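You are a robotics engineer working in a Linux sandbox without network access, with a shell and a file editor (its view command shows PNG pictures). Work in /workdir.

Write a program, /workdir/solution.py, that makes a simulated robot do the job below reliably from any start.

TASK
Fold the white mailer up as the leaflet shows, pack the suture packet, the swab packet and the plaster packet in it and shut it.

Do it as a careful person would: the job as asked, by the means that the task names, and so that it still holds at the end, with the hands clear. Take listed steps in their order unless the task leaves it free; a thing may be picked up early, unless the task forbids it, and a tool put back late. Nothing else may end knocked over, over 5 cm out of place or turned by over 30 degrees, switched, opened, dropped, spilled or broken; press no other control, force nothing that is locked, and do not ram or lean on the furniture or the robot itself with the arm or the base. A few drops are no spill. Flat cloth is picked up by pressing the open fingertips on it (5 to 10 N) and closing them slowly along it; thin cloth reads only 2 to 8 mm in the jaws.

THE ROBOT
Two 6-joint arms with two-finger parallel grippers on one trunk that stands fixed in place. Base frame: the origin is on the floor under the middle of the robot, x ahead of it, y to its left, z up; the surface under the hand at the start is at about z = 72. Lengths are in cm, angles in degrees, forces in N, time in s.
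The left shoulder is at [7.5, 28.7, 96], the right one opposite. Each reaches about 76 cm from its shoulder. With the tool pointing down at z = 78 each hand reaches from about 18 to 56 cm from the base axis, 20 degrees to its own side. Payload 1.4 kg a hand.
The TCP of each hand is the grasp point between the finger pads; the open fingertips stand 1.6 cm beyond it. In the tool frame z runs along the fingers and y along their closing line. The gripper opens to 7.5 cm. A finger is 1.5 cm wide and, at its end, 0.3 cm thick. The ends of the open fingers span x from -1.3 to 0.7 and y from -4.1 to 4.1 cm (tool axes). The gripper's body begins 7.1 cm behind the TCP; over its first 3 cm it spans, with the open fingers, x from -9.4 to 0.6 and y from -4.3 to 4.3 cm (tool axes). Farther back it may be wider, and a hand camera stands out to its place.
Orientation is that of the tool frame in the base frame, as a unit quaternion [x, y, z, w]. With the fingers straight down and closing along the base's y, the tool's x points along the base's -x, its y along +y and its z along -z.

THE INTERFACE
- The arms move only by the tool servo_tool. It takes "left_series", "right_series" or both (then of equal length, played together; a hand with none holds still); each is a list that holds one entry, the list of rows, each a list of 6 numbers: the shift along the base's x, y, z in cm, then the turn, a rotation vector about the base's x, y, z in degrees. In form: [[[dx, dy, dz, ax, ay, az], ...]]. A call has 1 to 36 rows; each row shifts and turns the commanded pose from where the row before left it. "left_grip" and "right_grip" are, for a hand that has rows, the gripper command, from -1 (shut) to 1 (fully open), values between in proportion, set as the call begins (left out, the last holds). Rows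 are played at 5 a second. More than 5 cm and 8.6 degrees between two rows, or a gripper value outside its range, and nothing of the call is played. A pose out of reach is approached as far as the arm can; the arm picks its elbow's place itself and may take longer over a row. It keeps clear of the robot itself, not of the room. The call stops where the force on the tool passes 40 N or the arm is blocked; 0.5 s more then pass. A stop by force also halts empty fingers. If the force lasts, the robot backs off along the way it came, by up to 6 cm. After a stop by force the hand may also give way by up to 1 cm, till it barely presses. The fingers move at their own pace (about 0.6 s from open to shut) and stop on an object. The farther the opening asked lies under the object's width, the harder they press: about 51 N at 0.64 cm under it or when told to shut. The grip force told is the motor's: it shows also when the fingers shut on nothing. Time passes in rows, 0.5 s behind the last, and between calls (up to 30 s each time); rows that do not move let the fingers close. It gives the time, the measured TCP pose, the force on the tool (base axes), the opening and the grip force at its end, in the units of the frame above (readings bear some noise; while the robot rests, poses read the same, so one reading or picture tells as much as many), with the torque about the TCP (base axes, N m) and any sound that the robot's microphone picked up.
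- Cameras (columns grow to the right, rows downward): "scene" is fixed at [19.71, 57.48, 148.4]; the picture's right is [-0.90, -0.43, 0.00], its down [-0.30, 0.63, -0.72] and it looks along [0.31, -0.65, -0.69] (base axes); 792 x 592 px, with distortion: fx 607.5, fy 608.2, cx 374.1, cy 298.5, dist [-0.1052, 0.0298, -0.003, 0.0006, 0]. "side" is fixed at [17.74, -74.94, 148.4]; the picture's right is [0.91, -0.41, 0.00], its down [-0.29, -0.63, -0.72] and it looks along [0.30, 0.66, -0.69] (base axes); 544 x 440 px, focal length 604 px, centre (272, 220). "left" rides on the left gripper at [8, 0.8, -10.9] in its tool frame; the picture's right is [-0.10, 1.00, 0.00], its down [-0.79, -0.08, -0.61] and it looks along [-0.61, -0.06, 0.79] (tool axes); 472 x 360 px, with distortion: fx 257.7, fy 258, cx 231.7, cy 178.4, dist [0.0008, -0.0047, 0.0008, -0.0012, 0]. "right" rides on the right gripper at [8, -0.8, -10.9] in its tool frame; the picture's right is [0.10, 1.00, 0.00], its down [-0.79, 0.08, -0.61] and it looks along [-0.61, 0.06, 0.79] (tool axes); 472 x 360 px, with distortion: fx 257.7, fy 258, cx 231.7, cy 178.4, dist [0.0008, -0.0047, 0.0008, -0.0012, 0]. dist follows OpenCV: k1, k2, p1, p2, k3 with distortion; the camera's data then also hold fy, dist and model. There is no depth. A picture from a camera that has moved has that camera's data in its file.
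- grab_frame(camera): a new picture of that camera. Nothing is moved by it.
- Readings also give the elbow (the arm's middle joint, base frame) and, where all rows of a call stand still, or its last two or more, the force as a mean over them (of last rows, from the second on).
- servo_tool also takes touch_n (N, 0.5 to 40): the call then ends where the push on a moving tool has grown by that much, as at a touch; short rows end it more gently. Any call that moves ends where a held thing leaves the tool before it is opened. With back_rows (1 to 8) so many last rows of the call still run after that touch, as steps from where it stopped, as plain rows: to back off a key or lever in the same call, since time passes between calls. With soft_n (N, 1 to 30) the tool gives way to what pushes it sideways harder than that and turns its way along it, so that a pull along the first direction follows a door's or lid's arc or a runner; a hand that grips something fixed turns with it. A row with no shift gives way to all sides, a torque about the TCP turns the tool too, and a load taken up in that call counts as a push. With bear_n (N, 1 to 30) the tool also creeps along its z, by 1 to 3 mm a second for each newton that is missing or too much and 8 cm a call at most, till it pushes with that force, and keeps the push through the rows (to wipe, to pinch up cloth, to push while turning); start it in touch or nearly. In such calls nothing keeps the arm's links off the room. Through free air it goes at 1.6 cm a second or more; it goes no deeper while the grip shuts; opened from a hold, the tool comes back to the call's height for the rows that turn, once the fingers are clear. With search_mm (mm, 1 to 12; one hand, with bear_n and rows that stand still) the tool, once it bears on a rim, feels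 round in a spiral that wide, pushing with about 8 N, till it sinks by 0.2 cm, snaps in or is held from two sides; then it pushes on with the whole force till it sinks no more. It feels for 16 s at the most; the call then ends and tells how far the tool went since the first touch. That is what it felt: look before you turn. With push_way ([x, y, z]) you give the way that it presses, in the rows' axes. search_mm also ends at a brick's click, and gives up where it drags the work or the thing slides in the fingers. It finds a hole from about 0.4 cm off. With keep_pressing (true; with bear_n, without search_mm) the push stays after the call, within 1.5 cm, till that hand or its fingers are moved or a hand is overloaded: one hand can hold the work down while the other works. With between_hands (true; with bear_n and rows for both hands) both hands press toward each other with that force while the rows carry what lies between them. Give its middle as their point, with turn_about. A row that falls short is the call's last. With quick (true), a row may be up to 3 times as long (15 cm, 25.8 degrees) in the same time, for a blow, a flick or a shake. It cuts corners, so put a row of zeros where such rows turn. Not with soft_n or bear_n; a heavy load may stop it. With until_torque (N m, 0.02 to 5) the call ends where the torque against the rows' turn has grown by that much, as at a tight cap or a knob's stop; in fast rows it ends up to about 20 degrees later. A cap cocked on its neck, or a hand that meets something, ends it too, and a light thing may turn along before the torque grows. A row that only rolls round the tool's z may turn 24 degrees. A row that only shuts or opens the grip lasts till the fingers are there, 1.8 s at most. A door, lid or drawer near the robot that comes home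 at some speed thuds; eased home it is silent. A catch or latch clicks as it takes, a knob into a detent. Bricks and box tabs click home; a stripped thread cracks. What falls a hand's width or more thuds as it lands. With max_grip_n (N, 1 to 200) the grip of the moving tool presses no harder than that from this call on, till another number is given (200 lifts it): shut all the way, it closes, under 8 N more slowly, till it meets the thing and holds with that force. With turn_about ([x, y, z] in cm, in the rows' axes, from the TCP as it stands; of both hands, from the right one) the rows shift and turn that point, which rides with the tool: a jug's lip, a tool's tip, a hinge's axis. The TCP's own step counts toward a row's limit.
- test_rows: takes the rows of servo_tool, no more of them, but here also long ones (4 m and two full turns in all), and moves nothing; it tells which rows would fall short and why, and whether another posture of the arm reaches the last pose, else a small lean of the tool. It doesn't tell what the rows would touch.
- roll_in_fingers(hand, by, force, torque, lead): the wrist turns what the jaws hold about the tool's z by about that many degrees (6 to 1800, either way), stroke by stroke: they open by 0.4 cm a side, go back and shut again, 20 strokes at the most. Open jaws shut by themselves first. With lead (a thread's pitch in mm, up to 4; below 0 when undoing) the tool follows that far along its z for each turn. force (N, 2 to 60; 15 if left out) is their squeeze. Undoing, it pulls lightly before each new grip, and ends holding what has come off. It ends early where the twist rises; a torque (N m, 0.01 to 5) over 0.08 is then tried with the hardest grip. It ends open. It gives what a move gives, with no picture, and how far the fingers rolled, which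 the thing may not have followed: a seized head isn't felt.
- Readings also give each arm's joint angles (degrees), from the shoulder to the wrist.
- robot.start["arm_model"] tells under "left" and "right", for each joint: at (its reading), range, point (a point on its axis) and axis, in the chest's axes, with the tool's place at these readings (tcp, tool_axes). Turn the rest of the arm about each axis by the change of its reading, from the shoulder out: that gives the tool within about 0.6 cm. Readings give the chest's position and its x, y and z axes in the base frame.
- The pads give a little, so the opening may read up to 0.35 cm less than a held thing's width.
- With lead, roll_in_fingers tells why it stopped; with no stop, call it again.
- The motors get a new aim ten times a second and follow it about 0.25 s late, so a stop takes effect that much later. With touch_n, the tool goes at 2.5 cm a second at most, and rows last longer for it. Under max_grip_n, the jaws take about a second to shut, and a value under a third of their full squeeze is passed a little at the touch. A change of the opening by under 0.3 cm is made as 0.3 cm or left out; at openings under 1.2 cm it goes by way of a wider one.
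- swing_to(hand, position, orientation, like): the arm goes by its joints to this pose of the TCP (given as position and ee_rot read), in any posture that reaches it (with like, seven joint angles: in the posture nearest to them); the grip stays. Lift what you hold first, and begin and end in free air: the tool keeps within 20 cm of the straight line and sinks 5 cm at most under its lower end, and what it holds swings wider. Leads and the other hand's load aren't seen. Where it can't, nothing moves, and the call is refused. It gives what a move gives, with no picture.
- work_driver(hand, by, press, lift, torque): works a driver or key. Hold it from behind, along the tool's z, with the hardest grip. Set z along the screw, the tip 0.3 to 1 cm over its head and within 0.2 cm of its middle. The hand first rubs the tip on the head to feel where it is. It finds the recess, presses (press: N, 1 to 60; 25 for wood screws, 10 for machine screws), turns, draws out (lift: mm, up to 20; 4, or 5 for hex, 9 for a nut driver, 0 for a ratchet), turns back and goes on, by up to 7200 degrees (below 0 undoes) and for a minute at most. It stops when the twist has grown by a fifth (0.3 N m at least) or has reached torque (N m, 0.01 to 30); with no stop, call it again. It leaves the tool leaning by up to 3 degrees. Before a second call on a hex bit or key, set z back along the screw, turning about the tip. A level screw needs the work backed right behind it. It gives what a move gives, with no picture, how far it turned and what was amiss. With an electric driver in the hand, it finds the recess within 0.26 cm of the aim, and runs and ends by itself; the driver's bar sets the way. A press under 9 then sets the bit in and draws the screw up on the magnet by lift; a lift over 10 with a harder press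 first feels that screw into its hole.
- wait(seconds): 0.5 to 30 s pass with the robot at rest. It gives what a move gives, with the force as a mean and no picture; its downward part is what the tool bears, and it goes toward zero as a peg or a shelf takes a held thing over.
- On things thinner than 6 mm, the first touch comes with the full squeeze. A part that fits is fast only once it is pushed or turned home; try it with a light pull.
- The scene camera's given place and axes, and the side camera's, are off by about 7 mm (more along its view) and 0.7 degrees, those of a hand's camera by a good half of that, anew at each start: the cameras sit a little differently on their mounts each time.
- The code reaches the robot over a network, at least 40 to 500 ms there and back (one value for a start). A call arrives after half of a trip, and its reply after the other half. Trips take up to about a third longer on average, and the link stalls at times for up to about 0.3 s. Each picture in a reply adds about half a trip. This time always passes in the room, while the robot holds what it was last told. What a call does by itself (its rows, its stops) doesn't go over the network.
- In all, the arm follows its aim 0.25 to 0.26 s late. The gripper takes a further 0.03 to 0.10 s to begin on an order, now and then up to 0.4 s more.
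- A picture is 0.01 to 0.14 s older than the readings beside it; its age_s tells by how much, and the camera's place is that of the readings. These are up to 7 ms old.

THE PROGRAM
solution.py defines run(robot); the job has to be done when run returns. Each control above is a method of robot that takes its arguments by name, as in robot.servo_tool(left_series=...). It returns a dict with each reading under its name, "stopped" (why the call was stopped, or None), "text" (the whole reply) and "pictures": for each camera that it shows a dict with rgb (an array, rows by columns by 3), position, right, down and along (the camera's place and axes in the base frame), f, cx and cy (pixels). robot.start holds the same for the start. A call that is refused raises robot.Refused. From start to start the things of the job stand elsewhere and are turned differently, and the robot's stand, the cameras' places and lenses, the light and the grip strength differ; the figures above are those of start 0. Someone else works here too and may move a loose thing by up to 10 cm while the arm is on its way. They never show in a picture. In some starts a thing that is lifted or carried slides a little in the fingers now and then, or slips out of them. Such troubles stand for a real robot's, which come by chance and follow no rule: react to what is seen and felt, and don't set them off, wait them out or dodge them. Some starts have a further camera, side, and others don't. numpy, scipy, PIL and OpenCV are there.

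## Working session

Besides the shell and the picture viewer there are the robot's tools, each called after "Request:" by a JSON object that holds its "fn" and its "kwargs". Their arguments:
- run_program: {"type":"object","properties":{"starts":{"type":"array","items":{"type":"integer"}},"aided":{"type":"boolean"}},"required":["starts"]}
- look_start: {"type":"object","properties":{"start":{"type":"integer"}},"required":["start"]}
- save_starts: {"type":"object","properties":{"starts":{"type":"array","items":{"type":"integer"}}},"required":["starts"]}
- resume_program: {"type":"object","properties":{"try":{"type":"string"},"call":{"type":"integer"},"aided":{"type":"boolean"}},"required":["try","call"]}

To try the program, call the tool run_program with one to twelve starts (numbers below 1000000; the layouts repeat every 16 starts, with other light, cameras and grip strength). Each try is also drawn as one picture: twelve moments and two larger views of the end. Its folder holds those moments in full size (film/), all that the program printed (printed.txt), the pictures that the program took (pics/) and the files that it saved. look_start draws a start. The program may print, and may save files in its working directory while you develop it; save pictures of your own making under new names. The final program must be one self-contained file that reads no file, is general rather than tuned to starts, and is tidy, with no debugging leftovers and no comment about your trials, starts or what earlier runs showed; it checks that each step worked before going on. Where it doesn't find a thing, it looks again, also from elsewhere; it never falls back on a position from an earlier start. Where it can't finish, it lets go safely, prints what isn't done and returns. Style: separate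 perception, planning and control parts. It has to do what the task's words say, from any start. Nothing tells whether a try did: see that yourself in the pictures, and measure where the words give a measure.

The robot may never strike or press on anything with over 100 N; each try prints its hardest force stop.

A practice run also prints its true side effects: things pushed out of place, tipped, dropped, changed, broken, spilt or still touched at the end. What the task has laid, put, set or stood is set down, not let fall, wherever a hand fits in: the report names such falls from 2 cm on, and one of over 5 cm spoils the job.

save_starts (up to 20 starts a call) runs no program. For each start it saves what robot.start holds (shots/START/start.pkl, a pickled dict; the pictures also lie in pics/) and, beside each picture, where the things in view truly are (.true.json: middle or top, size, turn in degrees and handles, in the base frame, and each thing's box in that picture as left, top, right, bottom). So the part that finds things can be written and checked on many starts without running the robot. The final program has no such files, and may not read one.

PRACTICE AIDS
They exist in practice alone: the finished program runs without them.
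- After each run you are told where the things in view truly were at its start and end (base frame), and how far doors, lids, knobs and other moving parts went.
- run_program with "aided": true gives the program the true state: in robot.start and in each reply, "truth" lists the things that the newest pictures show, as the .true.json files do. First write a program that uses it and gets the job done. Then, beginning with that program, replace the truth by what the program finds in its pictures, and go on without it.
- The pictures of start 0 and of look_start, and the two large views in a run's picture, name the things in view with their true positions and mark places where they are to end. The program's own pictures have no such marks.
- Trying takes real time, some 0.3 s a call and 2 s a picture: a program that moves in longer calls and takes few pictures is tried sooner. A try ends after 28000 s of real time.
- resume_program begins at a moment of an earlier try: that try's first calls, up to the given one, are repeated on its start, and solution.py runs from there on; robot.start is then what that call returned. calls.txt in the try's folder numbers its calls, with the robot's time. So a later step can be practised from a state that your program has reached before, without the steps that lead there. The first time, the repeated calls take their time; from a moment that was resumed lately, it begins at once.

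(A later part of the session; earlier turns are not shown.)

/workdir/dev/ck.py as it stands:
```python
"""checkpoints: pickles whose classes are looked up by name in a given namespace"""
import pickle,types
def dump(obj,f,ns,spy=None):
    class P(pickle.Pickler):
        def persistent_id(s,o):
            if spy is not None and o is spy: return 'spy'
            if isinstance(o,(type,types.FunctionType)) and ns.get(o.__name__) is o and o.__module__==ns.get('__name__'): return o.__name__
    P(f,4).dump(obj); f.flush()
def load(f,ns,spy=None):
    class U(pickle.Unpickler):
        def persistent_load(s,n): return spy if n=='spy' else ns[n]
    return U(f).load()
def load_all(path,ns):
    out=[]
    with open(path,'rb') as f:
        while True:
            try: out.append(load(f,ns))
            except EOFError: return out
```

```bash
cd /workdir; cat src/50_ctl.py; cat dev/lg.sh; cat dev/hooks.py; cat dev/e8.py
```

```text
# ======================================================================================
# Control
# ======================================================================================

class Hand:
    """Turns waypoints into poses to command, feeding friction, sag and the wanted push forward."""

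    def __init__(self, start, side):
        self.side, self.name = side, SIDE_NAME[side]
        self.arm = Arm(start, side)
        self.read(start)
        self.forget_plan()
        self.command = self.read_pose

    def read(self, reply):
        self.joints = np.array(reply[f"{self.name}_joint angles"])[JOINTS]
        self.read_pose = (np.array(reply[f"{self.name}_position"]),
                          Rotation.from_quat(reply[f"{self.name}_ee_rot"]).as_matrix())
        self.opening = reply[f"{self.name}_opening"]
        self.squeeze = reply[f"{self.name}_grasp_force"]
        self.force = np.array(reply[f"{self.name}_wrist_force"])

    def forget_plan(self):
        """Starts afresh from the readings."""
        self.planned, self.moving, self.push, self.load = self.joints, np.zeros(6), np.zeros(3), np.zeros(6)

    def pose(self):
        return self.arm.true_pose(self.joints - FLEX * self.load, self.moving)

    def point(self, at=TIP):
        tcp, turn = self.pose()
        return tcp + turn @ at

    def eased(self, goal, most=10.5):
        """The waypoint with no more push than keeps the command so near. One farther off passes for a blocked arm."""
        q = self.joints_for(goal.point, goal.turn, goal.at, self.planned, self.arm.home)
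        give = COMPLIANCE * self.arm.torques(q, goal.point, goal.push)
        distance = np.linalg.norm(self.arm.pose(q + give)[0] - self.arm.pose(q)[0])
        return replace(goal, push=goal.push * most / max(distance, most))

    def command_for(self, q, at=TIP, push=np.zeros(3)):
        self.moving = np.clip(self.moving + 4 * (q - self.planned) / FRICTION_LAG, -1, 1)
        self.planned, self.push = q, push
        tcp, tool = self.arm.pose(q)
        self.load = self.arm.torques(q, tcp + tool @ at, push)
        aim = q + (FRICTION_LAG + BACKLASH) * self.moving - SAG * self.arm.weight_torques(q) + COMPLIANCE * self.load
        return self.arm.pose(np.clip(aim, self.arm.limits[0] + 0.5, self.arm.limits[1] - 0.5))

    def joints_for(self, point, turn, at, *seeds):
        for near in seeds or [self.planned]:
            q = self.arm.readings_for(point, turn, near, at)
            if q is not None:
                return q
        self.forget_plan()
        raise Trouble(f"the {self.name} hand can't reach {np.round(point)}")

    def commands_through(self, waypoints):
        commands = []
        for goal in waypoints:
            tcp, turn = self.arm.true_pose(self.planned, 0)
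            point, push = tcp + turn @ goal.at, self.push
            twist = rotvec_of(goal.turn @ turn.T)
            count = int(max(np.linalg.norm(goal.point - point) / goal.pace,
                            np.linalg.norm(twist) / min(7.5, 4 * goal.pace),
                            np.linalg.norm(goal.push - push) / 6)) + 1
            for share in np.arange(1, count + 1) / count:
                q = self.joints_for(point + share * (goal.point - point), rotation(twist * share) @ turn, goal.at)
                commands.append(self.command_for(q, goal.at, push + share * (goal.push - push)))
        return commands

    def commands_by_joints(self, goal):
        """The way to a waypoint along a straight line in the joints' angles."""
        first, last = self.planned, self.joints_for(goal.point, goal.turn, goal.at, self.planned, self.arm.home)
        count = int((np.abs(last - first) / [4, 4, 5, 6, 6, 8]).max()) + 1
        way = [self.arm.clear_of_trunk(first + share * (last - first)) for share in np.arange(1, count) / count]
        return [self.command_for(q) for q in [*way, last]]

    def step_to(self, command):
        step = np.r_[command[0] - self.command[0], rotvec_of(command[1] @ self.command[1].T)]
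        self.command = command
        return step

    def take_back(self, steps_not_played):
        for step in steps_not_played[::-1]:
            self.command = self.command[0] - step[:3], rotation(-step[3:]) @ self.command[1]
        self.forget_plan()

    def trim(self, gain=0.6):
        """In free air: makes up for the distance between the planned pose and the one read."""
        wanted, wanted_turn = self.arm.pose(self.planned + BACKLASH * self.moving)
        position, turn = self.arm.pose(self.joints)
        self.command = (self.command[0] + gain * (position - wanted),
                        rotation(gain * rotvec_of(turn @ wanted_turn.T)) @ self.command[1])


class Crew:
    """The two hands and the cameras."""

    def __init__(self, robot):
        self.robot = robot
        self.hands = {side: Hand(robot.start, side) for side in (LEFT, RIGHT)}
        self.fixed_cameras = [name for name in ("scene", "side") if name in robot.start["pictures"]]
        self.fixed_poses = {}       # of these cameras, as measured
        self.clicks = 0

    def send(self, hands, rows, **options):
        """Plays one call. Tells the row in which it ended because something slipped from the fingers, if it did."""
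        series = {f"{hand.name}_series": [rows[:, index].tolist()] for index, hand in enumerate(hands)}
        try:
            reply = self.robot.servo_tool(**series, **options)
        except self.robot.Refused as refusal:
            for index, hand in enumerate(hands):
                hand.take_back(rows[:, index])
            raise Trouble(str(refusal)) from refusal
        self.take(reply)
        if slipped := re.search(r"row (\d+).*left the tool", reply["stopped"] or ""):
            return int(slipped[1])
        if reply["stopped"]:
            for hand in self.hands.values():
                hand.forget_plan()
                hand.command = hand.read_pose
            raise Trouble(reply["stopped"])
        if short := next((text for key, text in reply.items() if "out of reach" in key), None):
            last = max(map(int, re.findall(r"row (\d+)", str(short))), default=len(rows))
            for index, hand in enumerate(hands):
                hand.take_back(rows[last:, index])
            raise FellShort(f"a hand fell short in {short}")
        return None

    def take(self, reply):
        for hand in self.hands.values():
            hand.read(reply)
        self.clicks += str(reply.get("heard")).count("click")

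    def play(self, commands, openings=None, rest=1, **options):
        """Plays commands ({side: poses}) together, with the grippers set to `openings` ({side: cm})."""
        openings = openings or {}
        hands = [self.hands[side] for side in {*commands, *openings}]
        own = [commands.get(hand.side) or [hand.command] for hand in hands]
        queue = [[poses[min(index, len(poses) - 1)] for poses in own] for index in range(max(map(len, own)) + rest)]
        for side, opening in openings.items():
            options[f"{SIDE_NAME[side]}_grip"] = float(np.clip(2 * opening / OPEN - 1, -1, 1))
        while queue:
            rows, taken = [], []
            while queue and len(rows) < 30:
                step = np.array([hand.step_to(pose) for hand, pose in zip(hands, queue[0])])
                parts = int((np.linalg.norm(step.reshape(-1, 2, 3), axis=2) / [4.9, 8.5]).max()) + 1
                rows += [step / parts] * parts
                taken += [None] * (parts - 1) + [queue.pop(0)]
            if slipped_in := self.send(hands, np.array(rows), **options):
                queue[:0] = filter(None, taken[slipped_in - 1:])
                resting = {side: [hand.command] for side, hand in self.hands.items() if hand not in hands}
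                for hand in self.hands.values():    # a stop takes both hands' commands back to where they are
                    hand.command = hand.read_pose
                if resting:
                    self.play(resting, rest=0)

    def follow(self, *waypoints, openings=None, **options):
        """Leads each hand through its own waypoints, both at once."""
        sides = {goal.side for goal in waypoints}
        self.play({side: self.hands[side].commands_through([goal for goal in waypoints if goal.side == side])
                   for side in sides}, openings, **options)

    def approach(self, *waypoints, **options):
        """Follows waypoints through free air and trims what is left over at the last."""
        self.follow(*waypoints, **options)
        for side in {goal.side for goal in waypoints}:
            self.hands[side].trim()

    def swing(self, *waypoints, openings=None):
        """Takes each hand through its waypoints by the joints, in free air."""
        commands = {}
        for goal in waypoints:
            commands.setdefault(goal.side, []).extend(self.hands[goal.side].commands_by_joints(goal))
        self.play(commands, openings, rest=2)
        for side in commands:
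            self.hands[side].trim(0.4)

    def grip(self, side, opening, force=200, rest=4):
        self.play({}, {side: opening}, rest=rest, max_grip_n=force)
        return self.hands[side].opening

    def look(self, camera):
        """A view from a fixed camera (by name) or from a hand's (by side)."""
        name = SIDE_NAME.get(camera, camera)
        view = View(self.robot.grab_frame(camera=name)["pictures"][name])
        if camera in self.hands:
            hand = self.hands[camera]
            view.read_pose, view.joints, view.moving = hand.read_pose, hand.joints, hand.moving
            view.hide(hand_shapes(hand.opening) @ hand.read_pose[1].T + hand.read_pose[0])
            view.position, view.axes = hand.arm.true_camera(view)
        elif camera in self.fixed_poses:
            view.position, view.axes = self.fixed_poses[camera]
        return view


#!/bin/bash
# lg.sh run first last [filter-out regex]
sed -n "/^$2 /,/^$3 /p" /workdir/runs/$1/log.txt | grep -v "_spy\|look<\|stand_by${4:+\|$4}" | sed -E 's/ stops so far.*//; s/box ([0-9.]+) ([-0-9.]+) /\1,\2,/; s/follow<//; s/_side_wall//g; s/ \|  \|/ |/; s/ t[0-9]+ / /; s/stopped:stopped in row/STOP/; s/ \((right|left) hand\): the//; s/\[ +/[/g; s/  +/ /g' | cut -c1-${W:-125}

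# ---------------------------------------------------------------- development hooks
import sys,os,inspect,copy; sys.path.insert(0,'/workdir/dev')
import ck
np.set_printoptions(precision=1,suppress=True,linewidth=200)
def short(n): return n.replace('white mailer ','').replace('right ','R').replace('left ','L').replace(' wall','').replace('wall ','').replace('front ear','fe').replace('back ear','be').replace('lid wing','wing').replace(' flap','').replace('outer','out').replace('inner','in')
_rtj=Hand.command_for
def _spy_rtj(self,q,at=TIP,push=np.zeros(3)): self.at=at; return _rtj(self,q,at,push)
Hand.command_for=_spy_rtj
_look=Crew.look
def _spy_look(self,camera):
    v=_look(self,camera); s=self.robot
    if isinstance(s,Spy):
        w=copy.copy(v); w.rgb=cv2.imencode('.png',np.ascontiguousarray(v.rgb))[1]; w.grey=w.blocked=None; w.hidden=np.packbits(v.hidden>0)
        ck.dump((s.n,camera,w,s.true_mailer() if s.truth else None,s.job.mailer,{k:t for k,t in s.truth.items() if 'packet' in k},dict(s.job.stirred),inspect.stack(0)[2 if '<' in inspect.stack(0)[1].function else 1].function,s.ages()),s.views,globals())
    return v
Crew.look=_spy_look
class Spy:
    def __init__(s,robot):
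        s.robot=robot; s.Refused=robot.Refused; s.start=robot.start; s.n=0; s.log=open('log.txt','w'); s.views=open('views.pkl','wb'); s.truth={}; s.shown={}; s.job=None
        s.skip_to=None; s.stop_at='#'; s.resumed=robot.start.get('t',1)>0; s.note(s.start)
        if s.resumed:
            run,n,s.skip_to,s.stop_at=open('/workdir/dev/resume.txt').read().split(); s.n=int(n)
            s.old,s.truth,s.start,s.extra=ck.load(open(f'/workdir/runs/{run}/ck_{n}.pkl','rb'),globals(),s)
    def mark(s,label='',extra=None):
        ck.dump((s.job,s.truth,dict(s.start,pictures={}),extra),open(f'ck_{s.n}.pkl','wb'),globals(),s); s.say(s.n,'MARK',label)
    def note(s,r):
        for t in r.get('truth') or []: s.truth[t['name']]=dict(t,n=s.n)
    def ages(s): return {n:s.n-s.truth.get('white mailer '+n,{'n':-999})['n'] for n in CREASES}
    def true_mailer(s):
        m=s.truth['white mailer']; f=dict(s.job.mailer.folds) if s.job.mailer else dict.fromkeys(CREASES,0.)
        f.update({n:s.truth['white mailer '+n]['now'] for n in CREASES if 'white mailer '+n in s.truth})
        M=Mailer(*m['centre'][:2],wrapped(m['yaw']+90),f)
        if getattr(s.job,'frame',None) is not None: a,b=s.job.frame; M=M.moved_to(*(b.origin+about_z(b.yaw-a.yaw)@(M.origin-a.origin))[:2],wrapped(M.yaw+b.yaw-a.yaw))
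        return M
    def say(s,*a): print(*a,file=s.log,flush=True)
    def __getattr__(s,name):
        def call(**a):
            s.n+=1; r=getattr(s.robot,name)(**a); s.note(r); who=[f.function for f in inspect.stack(0)[1:7] if f.function not in('play','take','<listcomp>','run','_spy_look')][:2]; txt=''
            if 'white mailer' in s.truth:
                m=s.true_mailer(); ch={n:v for n,v in m.folds.items() if abs(v-s.shown.get(n,0))>2}; s.shown.update(ch); tilt=s.truth['white mailer']['tilt']
                txt=f"box {m.x:.1f} {m.y:.1f} {m.yaw:.0f}{' T%d'%tilt if tilt>1 else ''} | "+' '.join(f'{short(n)}={v:.0f}' for n,v in ch.items())
            else: m=s.job.mailer
            for side,h in s.job.crew.hands.items():
                if h.name+'_series' in a and m is not None:
                    h.read(r); P=Place(m,side)
                    at=getattr(h,'at',TIP); at=at if abs(at[1])<.01 else np.array([at[0],np.sign(at[1])*h.opening/2,at[2]])
                    txt+=f" | {h.name[0]} {P.local(h.point(at))} F{np.round(P.axes.T@-h.force).astype(int)} op{h.opening:.1f}"+(f" g{h.squeeze:.0f}" if h.squeeze>1 and h.opening>.05 else '')
            s.say(f"{s.n} t{r.get('t',0):.0f} {'<'.join(who)}",txt,*[f'{k}:{v}' for k,v in r.items() if not k.startswith(('left_','right_','chest','left joints','right joints','stopped in')) and k not in('text','t','truth','pictures','taken') and v]); return r
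        return call
def dev_job(robot):
    spy=Spy(robot); job=spy.job=Job(spy)
    if spy.resumed:
        crew=job.crew; job.__dict__.update(spy.old.__dict__); crew.__dict__.update(job.crew.__dict__); job.crew=crew
    return spy,job

_achieve=Job.achieve
def _spy_achieve(self,what,done,step,*a,tries=4):
    spy=self.crew.robot
    if spy.skip_to and spy.skip_to not in what: return
    spy.skip_to=None
    if spy.stop_at in what: raise GiveUp('dev stop')
    def logged(*a):
        if 'straight' not in what or True: spy.mark(what)
        try: step(*a)
        except Trouble as e: spy.say(spy.n,'TROUBLE',e); raise
    _achieve(self,what,done,logged,*a,tries=tries)
Job.achieve=_spy_achieve
_bear=Job.get_bearings
def _spy_bear(self):
    _bear(self); spy=self.crew.robot
    if spy.truth:
        t=spy.true_mailer(); self.frame=t,self.mailer
        spy.say(spy.n,'BEARINGS off',self.mailer.pose-t.pose,'station',self.station,list(self.crew.fixed_poses),*[f"{k[:3]} {np.hypot(p.x-spy.truth[k]['centre'][0],p.y-spy.truth[k]['centre'][1]):.1f}" for k,p in self.packets.items() if k in spy.truth])
    for h in self.crew.hands.values(): spy.say('cal',h.arm.errors)
Job.get_bearings=_spy_bear
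def run(robot):
    spy,job=dev_job(robot)
    try: job.do(); print('DONE')
    except GiveUp as e: print('GAVE UP',e)
    spy.mark('end')
    with suppress(Trouble): job.crew.swing(*map(parked,SIDES),openings=dict.fromkeys(SIDES,OPEN))
    job.crew.look('scene')
import time
_track=track_mailer
def track_mailer(views,before,stirred):
    t=time.process_time(); fit=_track(views,before,stirred); track_mailer.last=f'{len(views)}v {time.process_time()-t:.1f}s {fit.share:.2f}/{fit.expected.sum():.0f}'; return fit
_survey=Job.survey
OVERRIDE=False
def _checked_survey(self,*sides):
    spy=self.crew.robot; lost=None
    try: _survey(self,*sides)
    except Trouble as e: lost=e
    if not spy.truth or getattr(spy.job,'frame',None) is None:
        spy.say(spy.n,'SEEN',track_mailer.last,self.mailer.pose,*[f'{short(n)}={v:.0f}' for n,v in self.mailer.folds.items() if abs(v)>3],'LOST' if lost else '')
        if lost: raise lost
        return
    T,M,ages=spy.true_mailer(),self.mailer,spy.ages(); d=(M.origin-T.origin)@about_z(T.yaw); dy=wrapped(M.yaw-T.yaw)
    far=SIDE_NAME[-sides[0]] if len(sides)==1 else '#'
    err={n:whole_fold(M,n)-whole_fold(T,n) for n in FLAPS if ages[n]<len(sides) and not n.startswith(far)}
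    wrong=[n for n,e in err.items() if abs(e)>15]; off=np.linalg.norm(d)>.9 or abs(dy)>3.5
    spy.say(spy.n,'SEEN',track_mailer.last,f'd {d[0]:.2f} {d[1]:.2f} {dy:.1f}',*[f'{short(n)}{whole_fold(T,n):.0f}{e:+.0f}' for n,e in err.items() if abs(e)>3.5],'WRONG' if wrong or off else '','LOST' if lost else '')
    if OVERRIDE and (wrong or off or lost):
        self.mailer=replace(T,folds={n:T.folds[n] if ages[n]<len(sides) else M.folds[n] for n in CREASES}); self.stirred={}
    elif lost: raise lost
Job.survey=_checked_survey
_take=Crew.take
def _timed_take(self,reply):
    if reply.get('t',0)>2000 and not getattr(self,'late',0): self.late=1; raise GiveUp('dev time limit')
    return _take(self,reply)
Crew.take=_timed_take
```

```bash
cd /workdir; sed -i "s/not in('play','take',/not in('send','play','take',/" dev/hooks.py; for s in 48 50 53 54 55 56 59 60 61 62 63; do echo "== $s"; grep -n "MARK locking\|TROUBLE\|MARK end" runs/054_start$s/log.txt | cut -d: -f2- | cut -c1-90 | tr '\n' ';' | cut -c1-700; echo; done
```

```text
== 48
240 MARK locking a side wall;267 TROUBLE the mailer is not seen clearly;271 MARK locking a side wall;321 TROUBLE the mailer is not seen clearly;330 MARK end;

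== 50
230 MARK locking a side wall;287 MARK locking a side wall;470 MARK end;

== 53
59 TROUBLE the plaster packet is not in the fingers;242 MARK locking a side wall;314 MARK locking a side wall;507 MARK end;

== 54
125 TROUBLE stopped in row 1 (right hand): the force on the tool passed its limit at 40 N ;268 MARK locking a side wall;295 TROUBLE the mailer is not seen clearly;304 MARK end;

== 55
227 MARK locking a side wall;254 TROUBLE the mailer is not seen clearly;263 MARK end;

== 56
241 MARK locking a side wall;268 TROUBLE the mailer is not seen clearly;272 MARK locking a side wall;322 TROUBLE the mailer is not seen clearly;326 MARK locking a side wall;376 TROUBLE the mailer is not seen clearly;380 MARK locking a side wall;430 TROUBLE the mailer is not seen clearly;434 MARK locking a side wall;484 TROUBLE the mailer is not seen clearly;488 MARK locking a side wall;538 TROUBLE the mailer is not seen clearly;542 MARK end;

== 59
59 TROUBLE the suture packet is not in the fingers;249 MARK locking a side wall;292 TROUBLE stopped in row 5 (right hand): the arm was blocked (hand on something outside);296 MARK locking a side wall;384 MARK locking a side wall;474 MARK locking a side wall;665 MARK end;

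== 60
253 MARK locking a side wall;365 MARK locking a side wall;447 MARK locking a side wall;480 TROUBLE the mailer is not seen clearly;484 MARK locking a side wall;519 TROUBLE the mailer is not seen clearly;523 MARK locking a side wall;615 MARK end;

== 61
241 MARK locking a side wall;300 MARK locking a side wall;536 MARK end;

== 62
59 TROUBLE the suture packet is not in the fingers;392 MARK locking a side wall;419 TROUBLE the mailer is not seen clearly;423 MARK locking a side wall;473 TROUBLE the mailer is not seen clearly;477 MARK locking a side wall;527 TROUBLE the mailer is not seen clearly;531 MARK locking a side wall;581 TROUBLE the mailer is not seen clearly;585 MARK locking a side wall;635 TROUBLE the mailer is not seen clearly;644 MARK end;

== 63
225 MARK locking a side wall;252 TROUBLE the mailer is not seen clearly;256 MARK locking a side wall;308 TROUBLE the mailer is not seen clearly;317 MARK end;
```

```bash
cd /workdir; show(){ echo "== $1"; a=$2; python3 - <<EOF
import re
f={}
for l in open('runs/054_start$1/log.txt'):
    n=l.split()[0]
    if n.isdigit() and int(n)>$a+14: break
    if 'MARK' in l or 'SEEN' in l: continue
    for k,v in re.findall(r'(\w+)=(-?\d+)',l): f[k]=int(v)
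print({k:v for k,v in f.items() if k in('front','back','Lfe','Lbe','Rfe','Rbe','Rout','Lout','lid')})
EOF
W=170 dev/lg.sh 054_start$1 $((a+$3)) $((a+$4)) 'look<\|swing'; }; show 50 230 17 30; show 53 242 17 30; show 59 249 17 30; show 61 241 17 30
```

```text
== 50
{'front': 72, 'Lfe': 77, 'Rfe': 80, 'back': 61, 'Lbe': 75, 'Rout': 27, 'lid': 1, 'Rbe': 77}
248 send<follow 41.8,0.1,0 | l [-5.6 9.5 7.7] F[0 -2 -1] op6.1
249 send<follow 41.8,0.1,0 | l [-5.8 9.5 6.4] F[0 -1 -16] op6.1
250 send<follow 41.8,0.1,0 | front=92 | l [-3.7 9.4 6.2] F[3 -1 -16] op6.1
252 send<follow 41.9,0.1,0 | back=74 | r [12.6 6.5 16.6] F[-1 0 2] op0.0
253 send<follow 41.9,0.1,0 | back=92 | r [5.7 6.3 18.1] F[-4 0 1] op0.0
254 send<follow 41.8,0.1,-1 | Lwing=-7 | l [-0.9 9.2 6.2] F[5 -2 -21] op6.1
255 send<follow 41.8,0.1,-1 | Lwing=-4 | r [10.8 16.9 17.4] F[7 1 0] op0.0
257 SEEN 1v 2.4s 0.72/296 d -0.12 0.04 -0.3 
259 send<follow 41.8,0.1,-1 | r [-1.7 24.5 3.3] F[1 1 -2] op0.0
260 send<follow 41.8,0.1,-1 T5 | front=89 back=88 Lfe=80 Lbe=77 Lout=5 Lwing=-1 Rbe=79 Rtop=8 Rin=33 | r [-1.7 15.7 6.7] F[-1 -3 3] op0.0
== 53
{'front': 70, 'Lfe': 78, 'Rfe': 80, 'back': 59, 'Lbe': 76, 'lid': 1, 'Rbe': 77, 'Rout': 30}
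260 send<follow 42.2,0.4,-1 | l [-5.8 9. 7.9] F[0 -1 -2] op6.0
261 send<follow 42.2,0.4,-1 | l [-6.1 9.1 6.4] F[1 -1 -17] op6.0
262 send<follow 42.2,0.4,-1 | front=93 Rfe=87 | l [-3.5 9.1 6.2] F[3 0 -17] op6.0
264 send<follow 42.2,0.4,-1 | back=71 | r [13.6 6.5 15.8] F[-2 0 2] op0.0
265 send<follow 42.2,0.4,-1 | back=88 lid=5 | r [6.4 6.6 17.6] F[-6 2 1] op0.0
266 send<follow 42.1,0.4,-2 | Lwing=-3 | l [-0.6 9.2 6.3] F[5 -1 -21] op6.0
267 send<follow 42.1,0.4,-2 | lid=1 | r [11.6 17.1 17.7] F[6 1 0] op0.0
269 SEEN 1v 2.3s 0.80/344 d -0.01 0.28 0.4 
270 send<follow 42.1,0.4,-2 | front=90 Lbe=71 | l [-0.9 9.2 6.2] F[-4 1 -14] op6.4
271 SEEN 1v 2.2s 0.74/291 d -0.05 0.10 0.2 Rin20+7 
== 59
{'front': 71, 'back': 60, 'Lbe': 75, 'Rout': 30, 'lid': 1, 'Rbe': 81, 'Lfe': 79, 'Rfe': 81}
267 send<follow 43.2,0.7,-2 | l [-5.8 9.4 7.8] F[-2 -1 -1] op6.1
268 send<follow 43.2,0.7,-2 | l [-6.2 9.4 6.2] F[0 -3 -18] op6.1
269 send<follow 43.2,0.7,-2 | front=93 | l [-3.7 9.4 6. ] F[2 0 -16] op6.1
271 send<follow 43.2,0.7,-2 | back=74 | r [12.7 6.1 16.8] F[-1 0 2] op0.0
272 send<follow 43.2,0.7,-2 | back=89 lid=5 | r [5.9 6.1 18.2] F[-4 1 1] op0.0
273 send<follow 43.0,0.7,-3 | Lwing=-6 | l [-0.7 9.4 6. ] F[4 1 -21] op6.0
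274 send<follow 43.0,0.7,-3 | lid=1 Lwing=-2 | r [11.2 16.8 17.3] F[4 1 1] op0.0
276 SEEN 1v 2.6s 0.73/324 d -0.06 0.10 0.1 
277 send<follow 43.0,0.7,-3 | front=89 | l [-1.1 9.5 6. ] F[-5 -1 -16] op6.5
278 SEEN 1v 2.7s 0.74/345 d -0.06 0.19 -0.0 Rin21+4 
== 61
{'front': 70, 'Lfe': 77, 'Rfe': 80, 'back': 60, 'Lbe': 72, 'Rout': 30, 'lid': 1, 'Rbe': 80}
259 send<follow 42.1,0.1,-1 | l [-5.8 9.3 7.7] F[0 -2 -2] op6.1
260 send<follow 42.1,0.1,-1 | l [-6.1 9.4 6.2] F[2 -3 -19] op6.1
261 send<follow 42.1,0.1,-1 | front=90 | l [-3.9 9.3 6.1] F[2 0 -16] op6.1
263 send<follow 42.1,0.1,0 | back=74 | r [12.5 6.7 16.8] F[-1 0 2] op0.0
264 send<follow 42.0,0.1,-1 | back=89 lid=4 | r [6.3 6.4 17.8] F[-5 0 -1] op0.0
265 send<follow 42.0,0.1,-1 | Lbe=76 | l [-0.6 9.2 6.1] F[4 -1 -21] op6.0
266 send<follow 41.9,0.1,-1 | lid=1 | r [10.7 17. 17.5] F[6 1 1] op0.0
268 SEEN 1v 2.3s 0.84/371 d 0.07 -0.16 -0.8 
269 send<follow 42.0,0.0,-1 | front=87 Lbe=73 | l [-1.1 9.3 6. ] F[-3 0 -18] op6.5
270 SEEN 1v 2.3s 0.77/292 d 0.01 -0.04 -1.1 Rin21+5 
```

```bash
cd /workdir; show(){ echo "== $1"; a=$2; python3 - <<EOF
import re
f={}
for l in open('runs/054_start$1/log.txt'):
    n=l.split()[0]
    if n.isdigit() and int(n)>$a+14: break
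    if 'MARK' in l or 'SEEN' in l: continue
    for k,v in re.findall(r'(\w+)=(-?\d+)',l): f[k]=int(v)
print({k:v for k,v in f.items() if k in('front','back','Lfe','Lbe','Rfe','Rbe','Rout','Lout','lid')})
EOF
W=170 dev/lg.sh 054_start$1 $((a+$3)) $((a+$4)) 'look<\|swing'; }; show 48 240 18 22; show 54 268 18 22; show 55 227 18 22; show 56 241 18 22;  show 60 253 18 30; show 62 392 18 22; show 63 225 18 22
```

```text
== 48
{'front': 68, 'back': 58, 'Lbe': 77, 'Rout': 27, 'lid': 1, 'Rbe': 79, 'Lfe': 79, 'Rfe': 79}
258 send<follow 42.1,-0.5,-1 | l [-6.3 9.4 7.6] F[0 -1 -2] op6.1
259 send<follow 42.1,-0.5,-1 | front=54 | l [-8. 9.6 5.6] F[4 0 -14] op6.1 g2
260 send<follow 39.0,-2.9,-33 T49 | front=56 back=70 Lfe=19 | l [-9.6 10.1 1.6] F[4 2 -3] op6.1
261 send<follow 40.1,-2.7,-27 | front=61 Lfe=42 | l [-6.8 11.6 8.9] F[-1 1 2] op6.1
== 54
{'front': 66, 'Rout': 28, 'back': 62, 'Lbe': 74, 'lid': 1, 'Rbe': 77, 'Lfe': 78, 'Rfe': 81}
286 send<follow 42.1,0.2,1 | l [-6.1 9.3 7.8] F[-1 -1 -2] op6.0
287 send<follow 42.9,-0.0,-2 T5 | front=43 | l [-9.1 9.5 5.1] F[0 1 -3] op6.0
288 send<follow 38.8,-2.0,-33 T55 | front=55 back=73 Lfe=15 | l [-9.1 10.1 1.3] F[2 2 -3] op6.0
289 send<follow 38.5,-1.9,-33 T59 | front=59 Lfe=38 | l [-6.5 11.9 8.7] F[-2 -1 2] op6.0
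== 55
{'front': 70, 'back': 62, 'Lbe': 75, 'Rout': 30, 'lid': 2, 'Rbe': 80, 'Lfe': 80, 'Rfe': 81}
245 send<follow 41.7,-0.1,0 | l [-5.5 9.3 7.7] F[0 -1 -1] op6.1
246 send<follow 41.7,-0.1,0 | front=61 | l [-6.6 9.5 6.1] F[3 -2 -16] op6.1
247 send<follow 38.8,-2.3,-31 T58 | back=73 Lfe=18 | l [-9. 10.2 1.5] F[3 1 -2] op6.1
248 send<follow 38.5,-2.5,-35 T67 | front=66 back=75 Lfe=40 | l [-7.2 11.7 9. ] F[-1 -1 2] op6.1
== 56
{'front': 65, 'back': 58, 'Lbe': 75, 'Rout': 27, 'lid': 1, 'Rbe': 76, 'Lfe': 79, 'Rfe': 80}
259 send<follow 41.9,-0.3,0 | l [-6.1 9.4 7.8] F[0 -2 -2] op6.1
260 send<follow 42.3,-1.0,-6 T8 | front=43 Lfe=72 | l [-9.7 9.9 4.2] F[2 0 -9] op6.1 g1
261 send<follow 39.5,-3.2,-31 T40 | front=47 back=66 Lfe=19 | l [-10.2 10.4 1.6] F[2 3 -3] op6.2
262 send<follow 40.3,-2.8,-26 | front=58 Lfe=42 | l [-7.1 11.8 9.2] F[-2 -1 2] op6.2
== 60
{'front': 74, 'Lfe': 78, 'Rfe': 81, 'back': 60, 'Lbe': 75, 'Rout': 29, 'lid': 1, 'Rbe': 82}
271 send<follow 42.0,0.2,-1 | l [-5.5 9.3 7.8] F[-1 -2 -2] op6.1
272 send<follow 42.0,0.2,-1 | l [-5.7 9.3 6.5] F[-1 -4 -18] op6.0
273 send<follow 42.0,0.2,-1 | front=91 | l [-3.8 9.3 6.3] F[3 -1 -17] op6.1
275 send<follow 42.0,0.2,-1 | back=73 | r [12.3 6.6 16.4] F[-1 -1 1] op0.0
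276 send<follow 42.0,0.2,-1 | back=91 | r [5.9 6.3 18. ] F[-4 0 1] op0.0
277 send<follow 42.0,0.2,-1 | Lwing=-6 | l [-0.7 9.4 6.2] F[2 -1 -20] op6.0
278 send<follow 41.9,0.2,-1 | Lwing=-2 | r [10.7 17.1 17.6] F[5 0 0] op0.0
280 SEEN 1v 7.5s 0.76/332 d -0.12 -0.09 -0.6 
282 send<follow 41.9,0.2,-1 | r [-1.5 24.7 3.4] F[2 1 -2] op0.0
283 send<follow 41.9,0.2,-2 | Rfe=88 Rbe=86 Rout=44 | r [-1.5 15.5 6.9] F[-3 -1 4] op0.0
== 62
{'front': 70, 'back': 64, 'Lbe': 76, 'Rout': 28, 'lid': 1, 'Rbe': 78, 'Lfe': 79, 'Rfe': 81}
410 send<follow 42.3,0.2,-0 | l [-6.1 9.3 7.7] F[0 -1 -1] op6.1
411 send<follow 42.3,0.2,-0 | front=63 | l [-7.1 9.4 6. ] F[4 -2 -16] op6.1 g1
412 send<follow 38.9,-1.9,-33 T54 | front=60 back=72 Lfe=19 | l [-9.1 10. 1.6] F[2 2 -4] op6.1
413 send<follow 40.3,-1.9,-26 | front=62 Lfe=42 | l [-6.4 11.7 8.9] F[-2 0 3] op6.1
== 63
{'front': 70, 'back': 59, 'Lbe': 78, 'Rout': 27, 'lid': 1, 'Rbe': 79, 'Lfe': 80, 'Rfe': 79}
243 send<follow 42.1,-0.1,1 | l [-5.8 9.2 7.7] F[0 -1 -2] op6.1
244 send<follow 42.1,-0.1,1 | front=66 | l [-6.5 9.2 6.2] F[2 -1 -16] op6.1
245 send<follow 41.6,-3.2,-27 T23 | front=47 Lfe=37 Lout=3 | l [-10.5 9.6 3.2] F[2 1 -4] op6.1
246 send<follow 40.5,-2.6,-26 | front=62 back=70 Lfe=45 Lout=1 | l [-6.6 11.1 8.9] F[-2 1 3] op6.1
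```

```bash
cd /workdir; W=175 dev/lg.sh 054_start61 269 350 'look<\|swing'
```

```text
269 send<follow 42.0,0.0,-1 | front=87 Lbe=73 | l [-1.1 9.3 6. ] F[-3 0 -18] op6.5
270 SEEN 1v 2.3s 0.77/292 d 0.01 -0.04 -1.1 Rin21+5 
272 send<follow 42.0,0.0,-1 | r [-1.8 24.4 3.3] F[2 0 -2] op0.0
273 send<follow 41.9,0.0,-1 | Rfe=84 Rbe=85 Rout=46 | r [-1.9 15.4 7. ] F[-1 -1 3] op0.0
274 send<follow 42.0,0.1,-1 | Rfe=90 Rbe=90 Rout=90 Rtop=16 Rin=42 | r [-2. 9.7 5.4] F[4 -7 -5] op3.2
275 send<follow 42.0,0.1,-1 | Rtop=30 Rin=90 | r [-1.8 9.6 3.9] F[2 0 -14] op3.3 g5
276 send<follow 42.0,0.1,-1 | Rout=87 Rtop=86 Rin=52 | r [-2.5 9.7 3. ] F[2 -4 -26] op3.4 g14
277 send<follow 42.0,0.1,-1 | Rtop=76 Rin=66 | r [-1.6 9.9 3. ] F[0 -1 2] op3.2
278 send<follow 42.0,0.1,-1 | Rtop=80 Rin=76 | r [-1.1 8.2 2.3] F[2 -4 -2] op3.2
279 send<follow 42.0,0.1,-1 | Rout=90 Rin=87 | r [-1.1 8.7 2.2] F[1 0 -1] op2.0 g4 STOP 2 held thing left the tool; the commanded pose is now the measured one
280 send<follow 42.0,0.1,-1 | Lfe=75 | l [-1.2 9.3 6.1] F[-3 0 -17] op6.5
281 send<follow 42.0,0.1,-1 | r [-1.1 8.8 2.2] F[-1 2 -1] op2.0 g3
282 send<follow 42.0,0.1,-1 | Rtop=71 Rin=104 | r [-1.1 9. 2.2] F[1 -1 -2] op1.4 g5 STOP 2 held thing left the tool; the commanded pose is now the measured one
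283 send<follow 42.0,0.1,-1 | l [-1.3 9.3 5.9] F[-3 -1 -19] op6.5
284 send<follow 42.0,0.1,-1 | r [-1.1 9. 2.2] F[-1 2 0] op1.4 g5
285 send<grip 42.0,0.1,-1 | Rtop=69 Rin=111 | r [-1.1 9.2 2.2] F[-2 2 -1] op0.9 g22
286 send<follow 42.0,0.1,-1 | Rin=104 | r [-1.1 9. 2.1] F[-2 2 0] op1.5
287 send<grip 42.0,0.1,-1 | Rin=112 | r [-1.1 9.2 2.1] F[0 1 0] op0.9 g10
288 send<follow 42.0,0.1,-1 | Rtop=82 Rin=98 | r [-1.5 9.6 0.6] F[-3 1 -15] op0.9 g10 heard:click, click
289 send<follow 42.0,0.1,-1 | r [-1.2 9.2 0.8] F[3 -1 -10] op0.9 g10
290 send<follow 41.9,0.1,-1 | Lbe=71 | r [-1.3 8.8 2.9] F[0 -1 2] op3.5
291 send<follow 41.9,0.1,-1 | r [-1.4 8.5 3. ] F[2 -2 1] op5.5
292 send<follow 41.9,0.1,-1 | r [-1.4 8.5 3. ] F[0 0 0] op7.5
293 send<follow 41.9,0.1,-1 | back=85 | r [-1.4 14.1 14.2] F[-3 2 -1] op7.5
295 send<follow 41.3,-0.1,-4 | back=87 Lfe=69 Lbe=66 | l [-1.7 9.8 8.5] F[-1 -1 3] op6.5
296 send<follow 41.3,-0.1,-4 | l [-2. 14.2 10.6] F[1 1 3] op6.5
300 SEEN 2v 2.8s 0.86/649 d -0.05 -0.16 -0.2 
300 MARK locking a side wall
300 MARK raising a side wall
302 send<follow 41.3,-0.1,-4 | r [-1.3 3.9 1.8] F[-1 0 -2] op0.0
303 send<follow 41.3,-0.1,-4 | r [-1.5 3.9 0.5] F[2 -3 -25] op0.0
305 send<follow 41.3,-0.1,-4 | l [-1.5 24.8 2.3] F[2 2 -1] op3.2
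306 send<follow 41.3,-0.1,-4 | Lout=3 Ltop=3 Lin=25 | l [-1.9 18.3 1.2] F[-1 -1 -2] op3.2
307 send<follow 41.3,-0.1,-4 | Lout=10 Ltop=7 Lin=31 | l [-1.7 17.9 3. ] F[-2 2 0] op0.2 g19
308 send<follow 41.3,-0.1,-4 | Lfe=86 Lout=62 Lin=28 | l [-1.8 12.3 8.8] F[5 -4 -1] op0.2 g19
309 send<follow 41.3,-0.1,-4 | Lfe=80 Lout=31 Ltop=2 Lin=23 | l [-1.7 17.4 6.7] F[0 0 -3] op4.0
310 send<follow 41.3,-0.1,-4 | Lin=20 | l [-1.2 21. 11.1] F[-1 1 3] op3.9
312 send<follow 41.3,-0.1,-4 | r [-1.2 3.9 12.8] F[0 -1 2] op0.0
315 SEEN 2v 5.8s 0.85/674 d -0.04 -0.09 -0.1 
317 send<follow 41.3,-0.1,-4 | r [-1.3 3.6 1.8] F[-1 0 -1] op0.0
318 send<follow 41.3,-0.1,-4 | r [-1.3 3.6 0.5] F[1 -2 -21] op0.0
320 send<follow 41.3,0.0,-4 | l [-1.5 24.3 3.5] F[1 1 -3] op0.0
321 send<follow 41.3,0.0,-4 | Lfe=82 Lout=43 Lin=23 | l [-1.6 15.5 6.8] F[-1 -2 3] op0.0
322 send<follow 41.3,0.0,-4 | Lfe=90 Lbe=90 Lout=90 Ltop=13 Lin=40 | l [-1.8 9.5 5.3] F[4 -4 -4] op3.2
323 send<follow 41.3,0.0,-4 | Ltop=22 Lin=99 | l [-1.8 9.2 3.6] F[5 -1 -15] op3.3 g6
324 send<follow 41.3,0.0,-4 | Lout=87 Ltop=80 Lin=58 | l [-2.5 9.1 2.7] F[5 -8 -30] op3.5 g16
325 send<follow 41.3,0.0,-4 | Ltop=69 Lin=74 | l [-1.6 9.4 2.8] F[0 0 2] op3.2
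326 send<follow 41.3,0.0,-4 | Ltop=74 Lin=84 | l [-1. 7.7 1.9] F[3 -3 -1] op3.2
327 send<follow 41.3,0.0,-4 | Lout=89 Ltop=78 Lin=91 | l [-1. 8.3 1.6] F[-2 2 0] op2.0
328 send<follow 41.3,-0.1,-4 | Ltop=70 Lin=106 | l [-1. 8.7 1.6] F[-3 2 2] op1.3 g2
329 send<grip 41.3,-0.1,-4 | Lin=109 | l [-1. 8.9 1.5] F[-4 2 1] op0.9 g9
330 send<follow 41.3,0.0,-4 | Ltop=81 Lin=100 | l [-1.3 8.9 0.5] F[-2 1 -17] op0.9 g10 heard:click, click
331 send<follow 41.3,0.0,-4 | l [-1. 8.8 0.6] F[2 -1 -13] op0.9 g10
332 send<follow 41.3,0.0,-4 | l [-1.4 8.7 2.5] F[1 -1 2] op3.5
333 send<follow 41.3,0.0,-4 | l [-1.5 8.5 2.6] F[1 -2 2] op5.5
334 send<follow 41.3,0.0,-4 | l [-1.4 8.4 2.6] F[0 -1 2] op7.5
335 send<follow 41.3,0.0,-4 | l [-1.2 13.8 14.1] F[-3 2 0] op7.5
337 send<follow 41.3,0.0,-4 | r [-1. 3.5 12.8] F[1 0 2] op0.0
340 SEEN 2v 3.0s 0.80/753 d 0.00 -0.12 -0.2 
340 MARK packing the suture packet
343 send<follow 41.3,0.0,-4 | l [-1.1 34.7 4.2] F[1 0 -2] op7.5
344 send<follow 41.3,0.0,-4 | l [-0. 34.8 1.2] F[3 0 -2] op7.5
345 send<grip 41.3,0.0,-4 | l [0.3 34.8 1.2] F[3 -1 -2] op4.7 g11
346 send<follow 41.3,0.0,-4 | l [-0.1 34.8 5.1] F[1 -1 2] op4.7 g10
347 send<follow 41.3,0.0,-4 | l [0.3 34.8 10. ] F[1 0 2] op4.7 g11
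349 send<follow 41.3,0.0,-4 | l [-0.9 0.4 10.8] F[4 -4 1] op4.7 g11
350 send<follow 41.3,0.0,-4 | l [1.3 0.5 2.2] F[4 -3 -2] op4.7 g11
```

```bash
cd /workdir; W=165 dev/lg.sh 054_start61 351 540 'look<\|swing' | grep "MARK\|SEEN\|Rtop\|Rin=\|Rout\|heard\|Rwing\|TROUBLE\|Ltop\|Lin="
```

```text
358 SEEN 2v 1.7s 0.79/741 d 0.07 -0.04 -0.6 
358 MARK packing the swab packet
440 SEEN 2v 1.3s 0.83/743 d 0.09 -0.05 -0.7 
440 MARK packing the plaster packet
458 SEEN 2v 1.2s 0.85/742 d 0.00 -0.11 -0.9 
458 MARK shutting the lid
458 MARK folding a wing in
476 SEEN 2v 2.9s 0.84/722 d -0.04 -0.11 -0.5 
476 MARK folding a wing in
483 send<follow 41.3,0.1,-4 | Rwing=74 | r [2. 9.9 11.5] F[-3 -1 2] op0.0
484 send<follow 41.4,0.1,-4 T7 | lid=5 tuck=3 Rwing=172 | r [5.3 5. 11. ] F[5 -2 -2] op0.0
485 send<follow 41.4,0.1,-4 T3 | lid=1 Rwing=94 | r [6.1 18.3 12.1] F[-3 -1 2] op0.0
494 SEEN 2v 3.7s 0.85/708 d 0.01 -0.03 -0.3 
494 MARK folding the tuck flap
514 SEEN 2v 45.9s 0.86/627 d -0.07 -0.06 -0.2 
530 send<follow 42.2,-5.9,-2 | Rtop=65 Rin=95 Rwing=107 | r [1.9 16.2 12.1] F[0 1 2] op1.9
532 send<follow 42.2,-5.9,-2 | lid=91 tuck=88 Rtop=67 Rin=88 Rwing=116 | l [0.2 -1.4 6.3] F[-1 0 -15] op7.0
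536 SEEN 2v 2.0s 0.77/468 d -0.10 -0.00 -0.9 Rin154+26 Rwing117-21 WRONG 
536 MARK end
```

```bash
cd /workdir; W=165 dev/lg.sh 054_start61 494 536 'look<\|swing'; for s in 50 53 59; do echo == $s; W=165 dev/lg.sh 054_start$s 1 999 'look<\|swing' | tail -22 | grep "| r \|SEEN"; done
```

```text
494 SEEN 2v 3.7s 0.85/708 d 0.01 -0.03 -0.3 
494 MARK folding the tuck flap
496 send<follow 41.7,0.1,-4 | r [0.8 9.8 7. ] F[3 -1 -2] op1.2
497 send<follow 41.8,0.3,-4 | r [0.9 8.7 6.8] F[4 -4 -19] op1.3 g9
499 send<follow 41.8,0.3,-4 | l [5.6 11.3 20.2] F[6 -3 2] op5.0
500 send<follow 41.8,0.3,-4 | l [5.4 1.7 18. ] F[4 -3 0] op5.0
501 send<grip 41.8,0.4,-4 | l [5.5 1.5 17.9] F[7 -6 0] op0.2 g35
502 send<follow 41.8,0.4,-4 | l [5.5 1.5 17.8] F[3 -3 -9] op0.2 g36
503 send<follow 41.9,0.4,-4 | back=86 lid=-17 tuck=108 | l [8.5 1.3 15.9] F[0 -1 0] op0.2 g35
504 send<follow 42.0,0.4,-5 | back=88 lid=-5 tuck=63 | l [6. 1.7 17.3] F[1 0 -1] op0.2 g35
505 send<follow 42.0,0.4,-5 | back=91 lid=37 tuck=35 | l [-2.3 1.7 14.8] F[-1 1 -4] op0.2 g35
506 send<follow 42.0,0.4,-5 | lid=16 tuck=54 | l [1.2 1.7 16.6] F[1 -1 1] op0.2 g35
507 send<grip 42.0,0.4,-5 | l [1.3 1.6 16.8] F[0 1 3] op4.5
508 send<follow 42.0,0.4,-5 | l [-1.3 15.5 17.8] F[-2 2 1] op4.5
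511 send<follow 41.8,-6.6,-4 T4 | r [1.2 9.5 11. ] F[0 0 3] op2.0 g4
514 SEEN 2v 45.9s 0.86/627 d -0.07 -0.06 -0.2 
516 send<follow 42.3,-6.0,-2 | r [0.6 9.9 7.1] F[-1 -1 -2] op1.2
517 send<follow 42.3,-5.9,-2 | r [0.6 8.7 6.9] F[1 -3 -16] op1.3 g8
519 send<follow 42.3,-5.9,-2 | l [-0.9 -1.8 20.7] F[2 -3 -1] op5.8
520 send<follow 42.3,-5.9,-2 | lid=23 tuck=98 | l [-1.7 -1.4 14.4] F[3 -2 -3] op5.8 g1
521 send<follow 42.3,-5.9,-2 | lid=39 tuck=109 | l [-3. -1.3 11.7] F[-4 5 -3] op5.4
522 send<follow 42.3,-5.9,-2 | tuck=112 | l [-3. -1.3 11.4] F[-3 6 -5] op5.0 g1
523 send<follow 42.3,-5.9,-2 | lid=44 tuck=116 | l [-3.2 -1.3 10.5] F[-3 5 -4] op4.7 g2
524 send<follow 42.3,-5.9,-2 | lid=50 tuck=122 | l [-3.3 -1.3 9.4] F[-1 2 -4] op4.3 g2
525 send<follow 42.3,-5.9,-2 | lid=56 | l [-3.6 -1.3 8.5] F[-1 3 -4] op4.3 g3
526 send<follow 42.3,-5.9,-2 | lid=59 | l [-3.6 -1.4 8.2] F[2 -1 -8] op4.3 g3
527 send<follow 42.3,-5.9,-2 | lid=64 | l [-3.9 -1.4 7.7] F[2 1 -8] op4.3 g3
528 send<follow 42.3,-5.9,-2 | lid=72 tuck=106 | l [0.1 -1.5 8. ] F[-3 4 -4] op5.2 g4
529 send<follow 42.3,-5.9,-2 | lid=81 tuck=98 | l [0.3 -1.3 7.2] F[3 -5 -3] op7.0
530 send<follow 42.2,-5.9,-2 | Rtop=65 Rin=95 Rwing=107 | r [1.9 16.2 12.1] F[0 1 2] op1.9
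532 send<follow 42.2,-5.9,-2 | lid=91 tuck=88 Rtop=67 Rin=88 Rwing=116 | l [0.2 -1.4 6.3] F[-1 0 -15] op7.0
533 send<follow 42.2,-5.9,-2 | l [-0.1 -1.3 15.6] F[3 -2 2] op7.0
== 50
445 send<follow 43.8,-0.4,-1 | Rin=97 | r [2.3 16.4 12.2] F[1 0 3] op2.0
448 SEEN 2v 3.3s 0.84/649 d -0.08 0.03 -0.5 
450 send<follow 43.8,-0.4,-1 | r [0.7 10. 7. ] F[1 -1 -2] op1.2
451 send<follow 43.9,-0.0,-1 | Rtop=95 Rin=86 | r [1. 8.5 6.6] F[2 -1 -16] op1.3 g9
464 send<follow 43.7,-0.0,-1 | r [2.2 16.3 12. ] F[1 1 3] op2.0
470 SEEN 2v 2.9s 0.82/423 d 0.00 0.04 -0.6 
== 53
482 send<follow 42.9,0.8,-5 | r [1.7 16.1 11.1] F[0 1 4] op2.1
485 SEEN 2v 2.9s 0.88/693 d -0.13 -0.13 0.4 
487 send<follow 42.9,0.8,-5 | r [0.9 9.9 7.2] F[3 -1 -3] op1.2
488 send<follow 42.9,0.9,-5 | r [0.7 8.8 6.5] F[2 -5 -18] op1.3 g5
501 send<follow 42.6,0.8,-4 | r [1.5 16.4 11.3] F[-1 1 2] op2.0
507 SEEN 2v 2.0s 0.86/475 d -0.02 -0.28 -0.4 
== 59
638 send<follow 43.1,-0.5,-5 | r [1.5 16.4 11.3] F[1 1 3] op2.0
641 SEEN 2v 1.9s 0.88/716 d -0.14 -0.07 0.5 
643 send<follow 43.1,-0.5,-5 | r [1. 10.1 7.1] F[3 -1 -2] op1.2
644 send<follow 43.2,-0.4,-5 | r [0.7 8.8 6.7] F[1 -3 -16] op1.3 g6
653 send<follow 43.1,-0.4,-4 | r [0.7 8.6 6.5] F[2 -3 -18] op1.4 g10
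659 send<follow 42.8,-0.4,-6 | lid=82 | r [1.9 16.3 10.9] F[1 0 2] op2.0
665 SEEN 2v 2.2s 0.85/561 d -0.09 0.05 0.6 
```

```bash
cd /workdir; W=130 dev/lg.sh 054_start61 358 440 'NOTHING' | cut -c1-120 | head -70; cat runs/054_start61/printed.txt
```

```text
358 SEEN 2v 1.7s 0.79/741 d 0.07 -0.04 -0.6 
358 MARK packing the swab packet
359 send<swing 41.2,0.0,-3 | l [10.7 28.1 9.1] F[5 0 0] op7.5
361 send<swing 41.2,0.0,-3 | l [-2.9 39. 21.9] F[-5 -1 -1] op7.5
363 send<swing 41.2,0.0,-3 | l [-13.2 21.3 24.1] F[-4 0 -1] op7.5
365 send<swing 41.2,0.0,-3 | l [-12.7 32.3 24. ] F[-4 0 -2] op7.5
367 send<swing 41.2,0.0,-3 | r [0.7 38.9 21.6] F[5 2 2] op7.5
369 send<swing 41.2,0.0,-3 | r [-11.3 22.5 24. ] F[-4 0 -1] op7.5
371 send<swing 41.2,0.0,-3 | r [-9.4 33.4 24. ] F[-3 0 -2] op7.5
375 send<swing 41.2,0.0,-3 | l [10.1 28. 8.7] F[6 -1 -1] op7.5
377 send<swing 41.2,0.0,-3 | l [-3.3 38.9 21.9] F[-4 -1 0] op7.5
379 send<swing 41.2,0.0,-3 | l [-13.4 21.4 24.1] F[-3 0 -1] op7.5
381 send<swing 41.2,0.0,-3 | l [-12.7 32.4 24. ] F[-4 0 -1] op7.5
383 send<swing 41.2,0.0,-3 | r [0.4 38.9 21.5] F[5 2 1] op7.5
385 send<swing 41.2,0.0,-3 | r [-11. 22.6 24.1] F[-3 0 -2] op7.5
387 send<swing 41.2,0.0,-3 | r [-9.4 33.5 24. ] F[-4 0 -2] op7.5
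391 send<swing 41.2,0.0,-3 | l [10.3 28.1 9.1] F[6 0 0] op7.5
393 send<swing 41.2,0.0,-3 | l [-3.2 38.9 22.2] F[-4 0 -2] op7.5
395 send<swing 41.2,0.0,-3 | l [-13.3 21.3 24. ] F[-3 0 0] op7.5
397 send<swing 41.2,0.0,-3 | l [-12.6 32.4 24.1] F[-4 -1 -2] op7.5
399 send<swing 41.2,0.0,-3 | r [0.7 39.2 21.8] F[6 0 1] op7.5
401 send<swing 41.2,0.0,-3 | r [-11. 22.8 24.3] F[-4 1 -2] op7.5
403 send<swing 41.2,0.0,-3 | r [-9.7 33.3 24. ] F[-4 1 -1] op7.5
407 send<swing 41.2,0.0,-3 | l [10.5 28.6 9.2] F[6 -1 0] op7.5
409 send<swing 41.2,0.0,-3 | l [-3.5 39.3 21.8] F[-5 0 -1] op7.5
411 send<swing 41.2,0.0,-3 | l [-13.1 21.2 24.1] F[-4 0 -2] op7.5
413 send<swing 41.2,0.0,-3 | l [-12.7 32.5 24. ] F[-1 0 -1] op7.5
415 send<swing 41.2,0.0,-3 | r [0.5 39.1 21.6] F[5 1 2] op7.5
417 send<swing 41.2,0.0,-3 | r [-11.3 22.7 24.1] F[-3 -1 -1] op7.5
419 send<swing 41.2,0.0,-3 | r [-9.4 33.5 24.2] F[-3 1 -2] op7.5
423 send<swing 41.2,0.0,-3 | l [10.5 28.2 9.1] F[6 -2 0] op7.5
425 send<follow 41.2,0.0,-3 | l [12.1 28.1 4.1] F[6 0 -1] op7.5
426 send<follow 41.2,0.0,-3 | l [12.8 28.1 1.4] F[6 1 -1] op7.5
427 send<grip 41.2,0.0,-3 | l [13.1 28.1 1.3] F[5 1 -2] op5.3 g10
428 send<follow 41.2,0.0,-3 | l [12.5 28.1 4.6] F[0 0 1] op5.3 g10
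429 send<follow 41.2,0.0,-3 | l [12.5 28.1 9.7] F[1 -1 2] op5.3 g10
430 send<swing 41.2,0.0,-3 | l [-2.2 26.9 10.1] F[-4 -1 1] op5.3 g10
431 send<follow 41.2,0.0,-3 | l [-1.1 0.4 10.8] F[3 -4 0] op5.3 g10
432 send<follow 41.2,0.0,-3 | l [1. 0.3 3.9] F[4 -3 -1] op5.3 g10
433 send<grip 41.2,0.0,-3 | l [1. 0.3 4. ] F[1 0 0] op6.2
434 send<follow 41.2,0.0,-3 | l [-0.8 0.6 10.9] F[1 -1 3] op6.2
435 send<follow 41.2,0.0,-3 | l [-1.4 0.6 11.8] F[1 0 2] op5.5
437 send<follow 41.2,0.0,-3 | l [-2.6 16.2 14.4] F[-3 2 1] op5.5
438 send<swing 41.2,0.0,-3 | l [0.3 23. 20.9] F[4 1 2] op7.5 | r [-0.1 23. 20.6] F[0 -1 -2] op7.5
DONE
```

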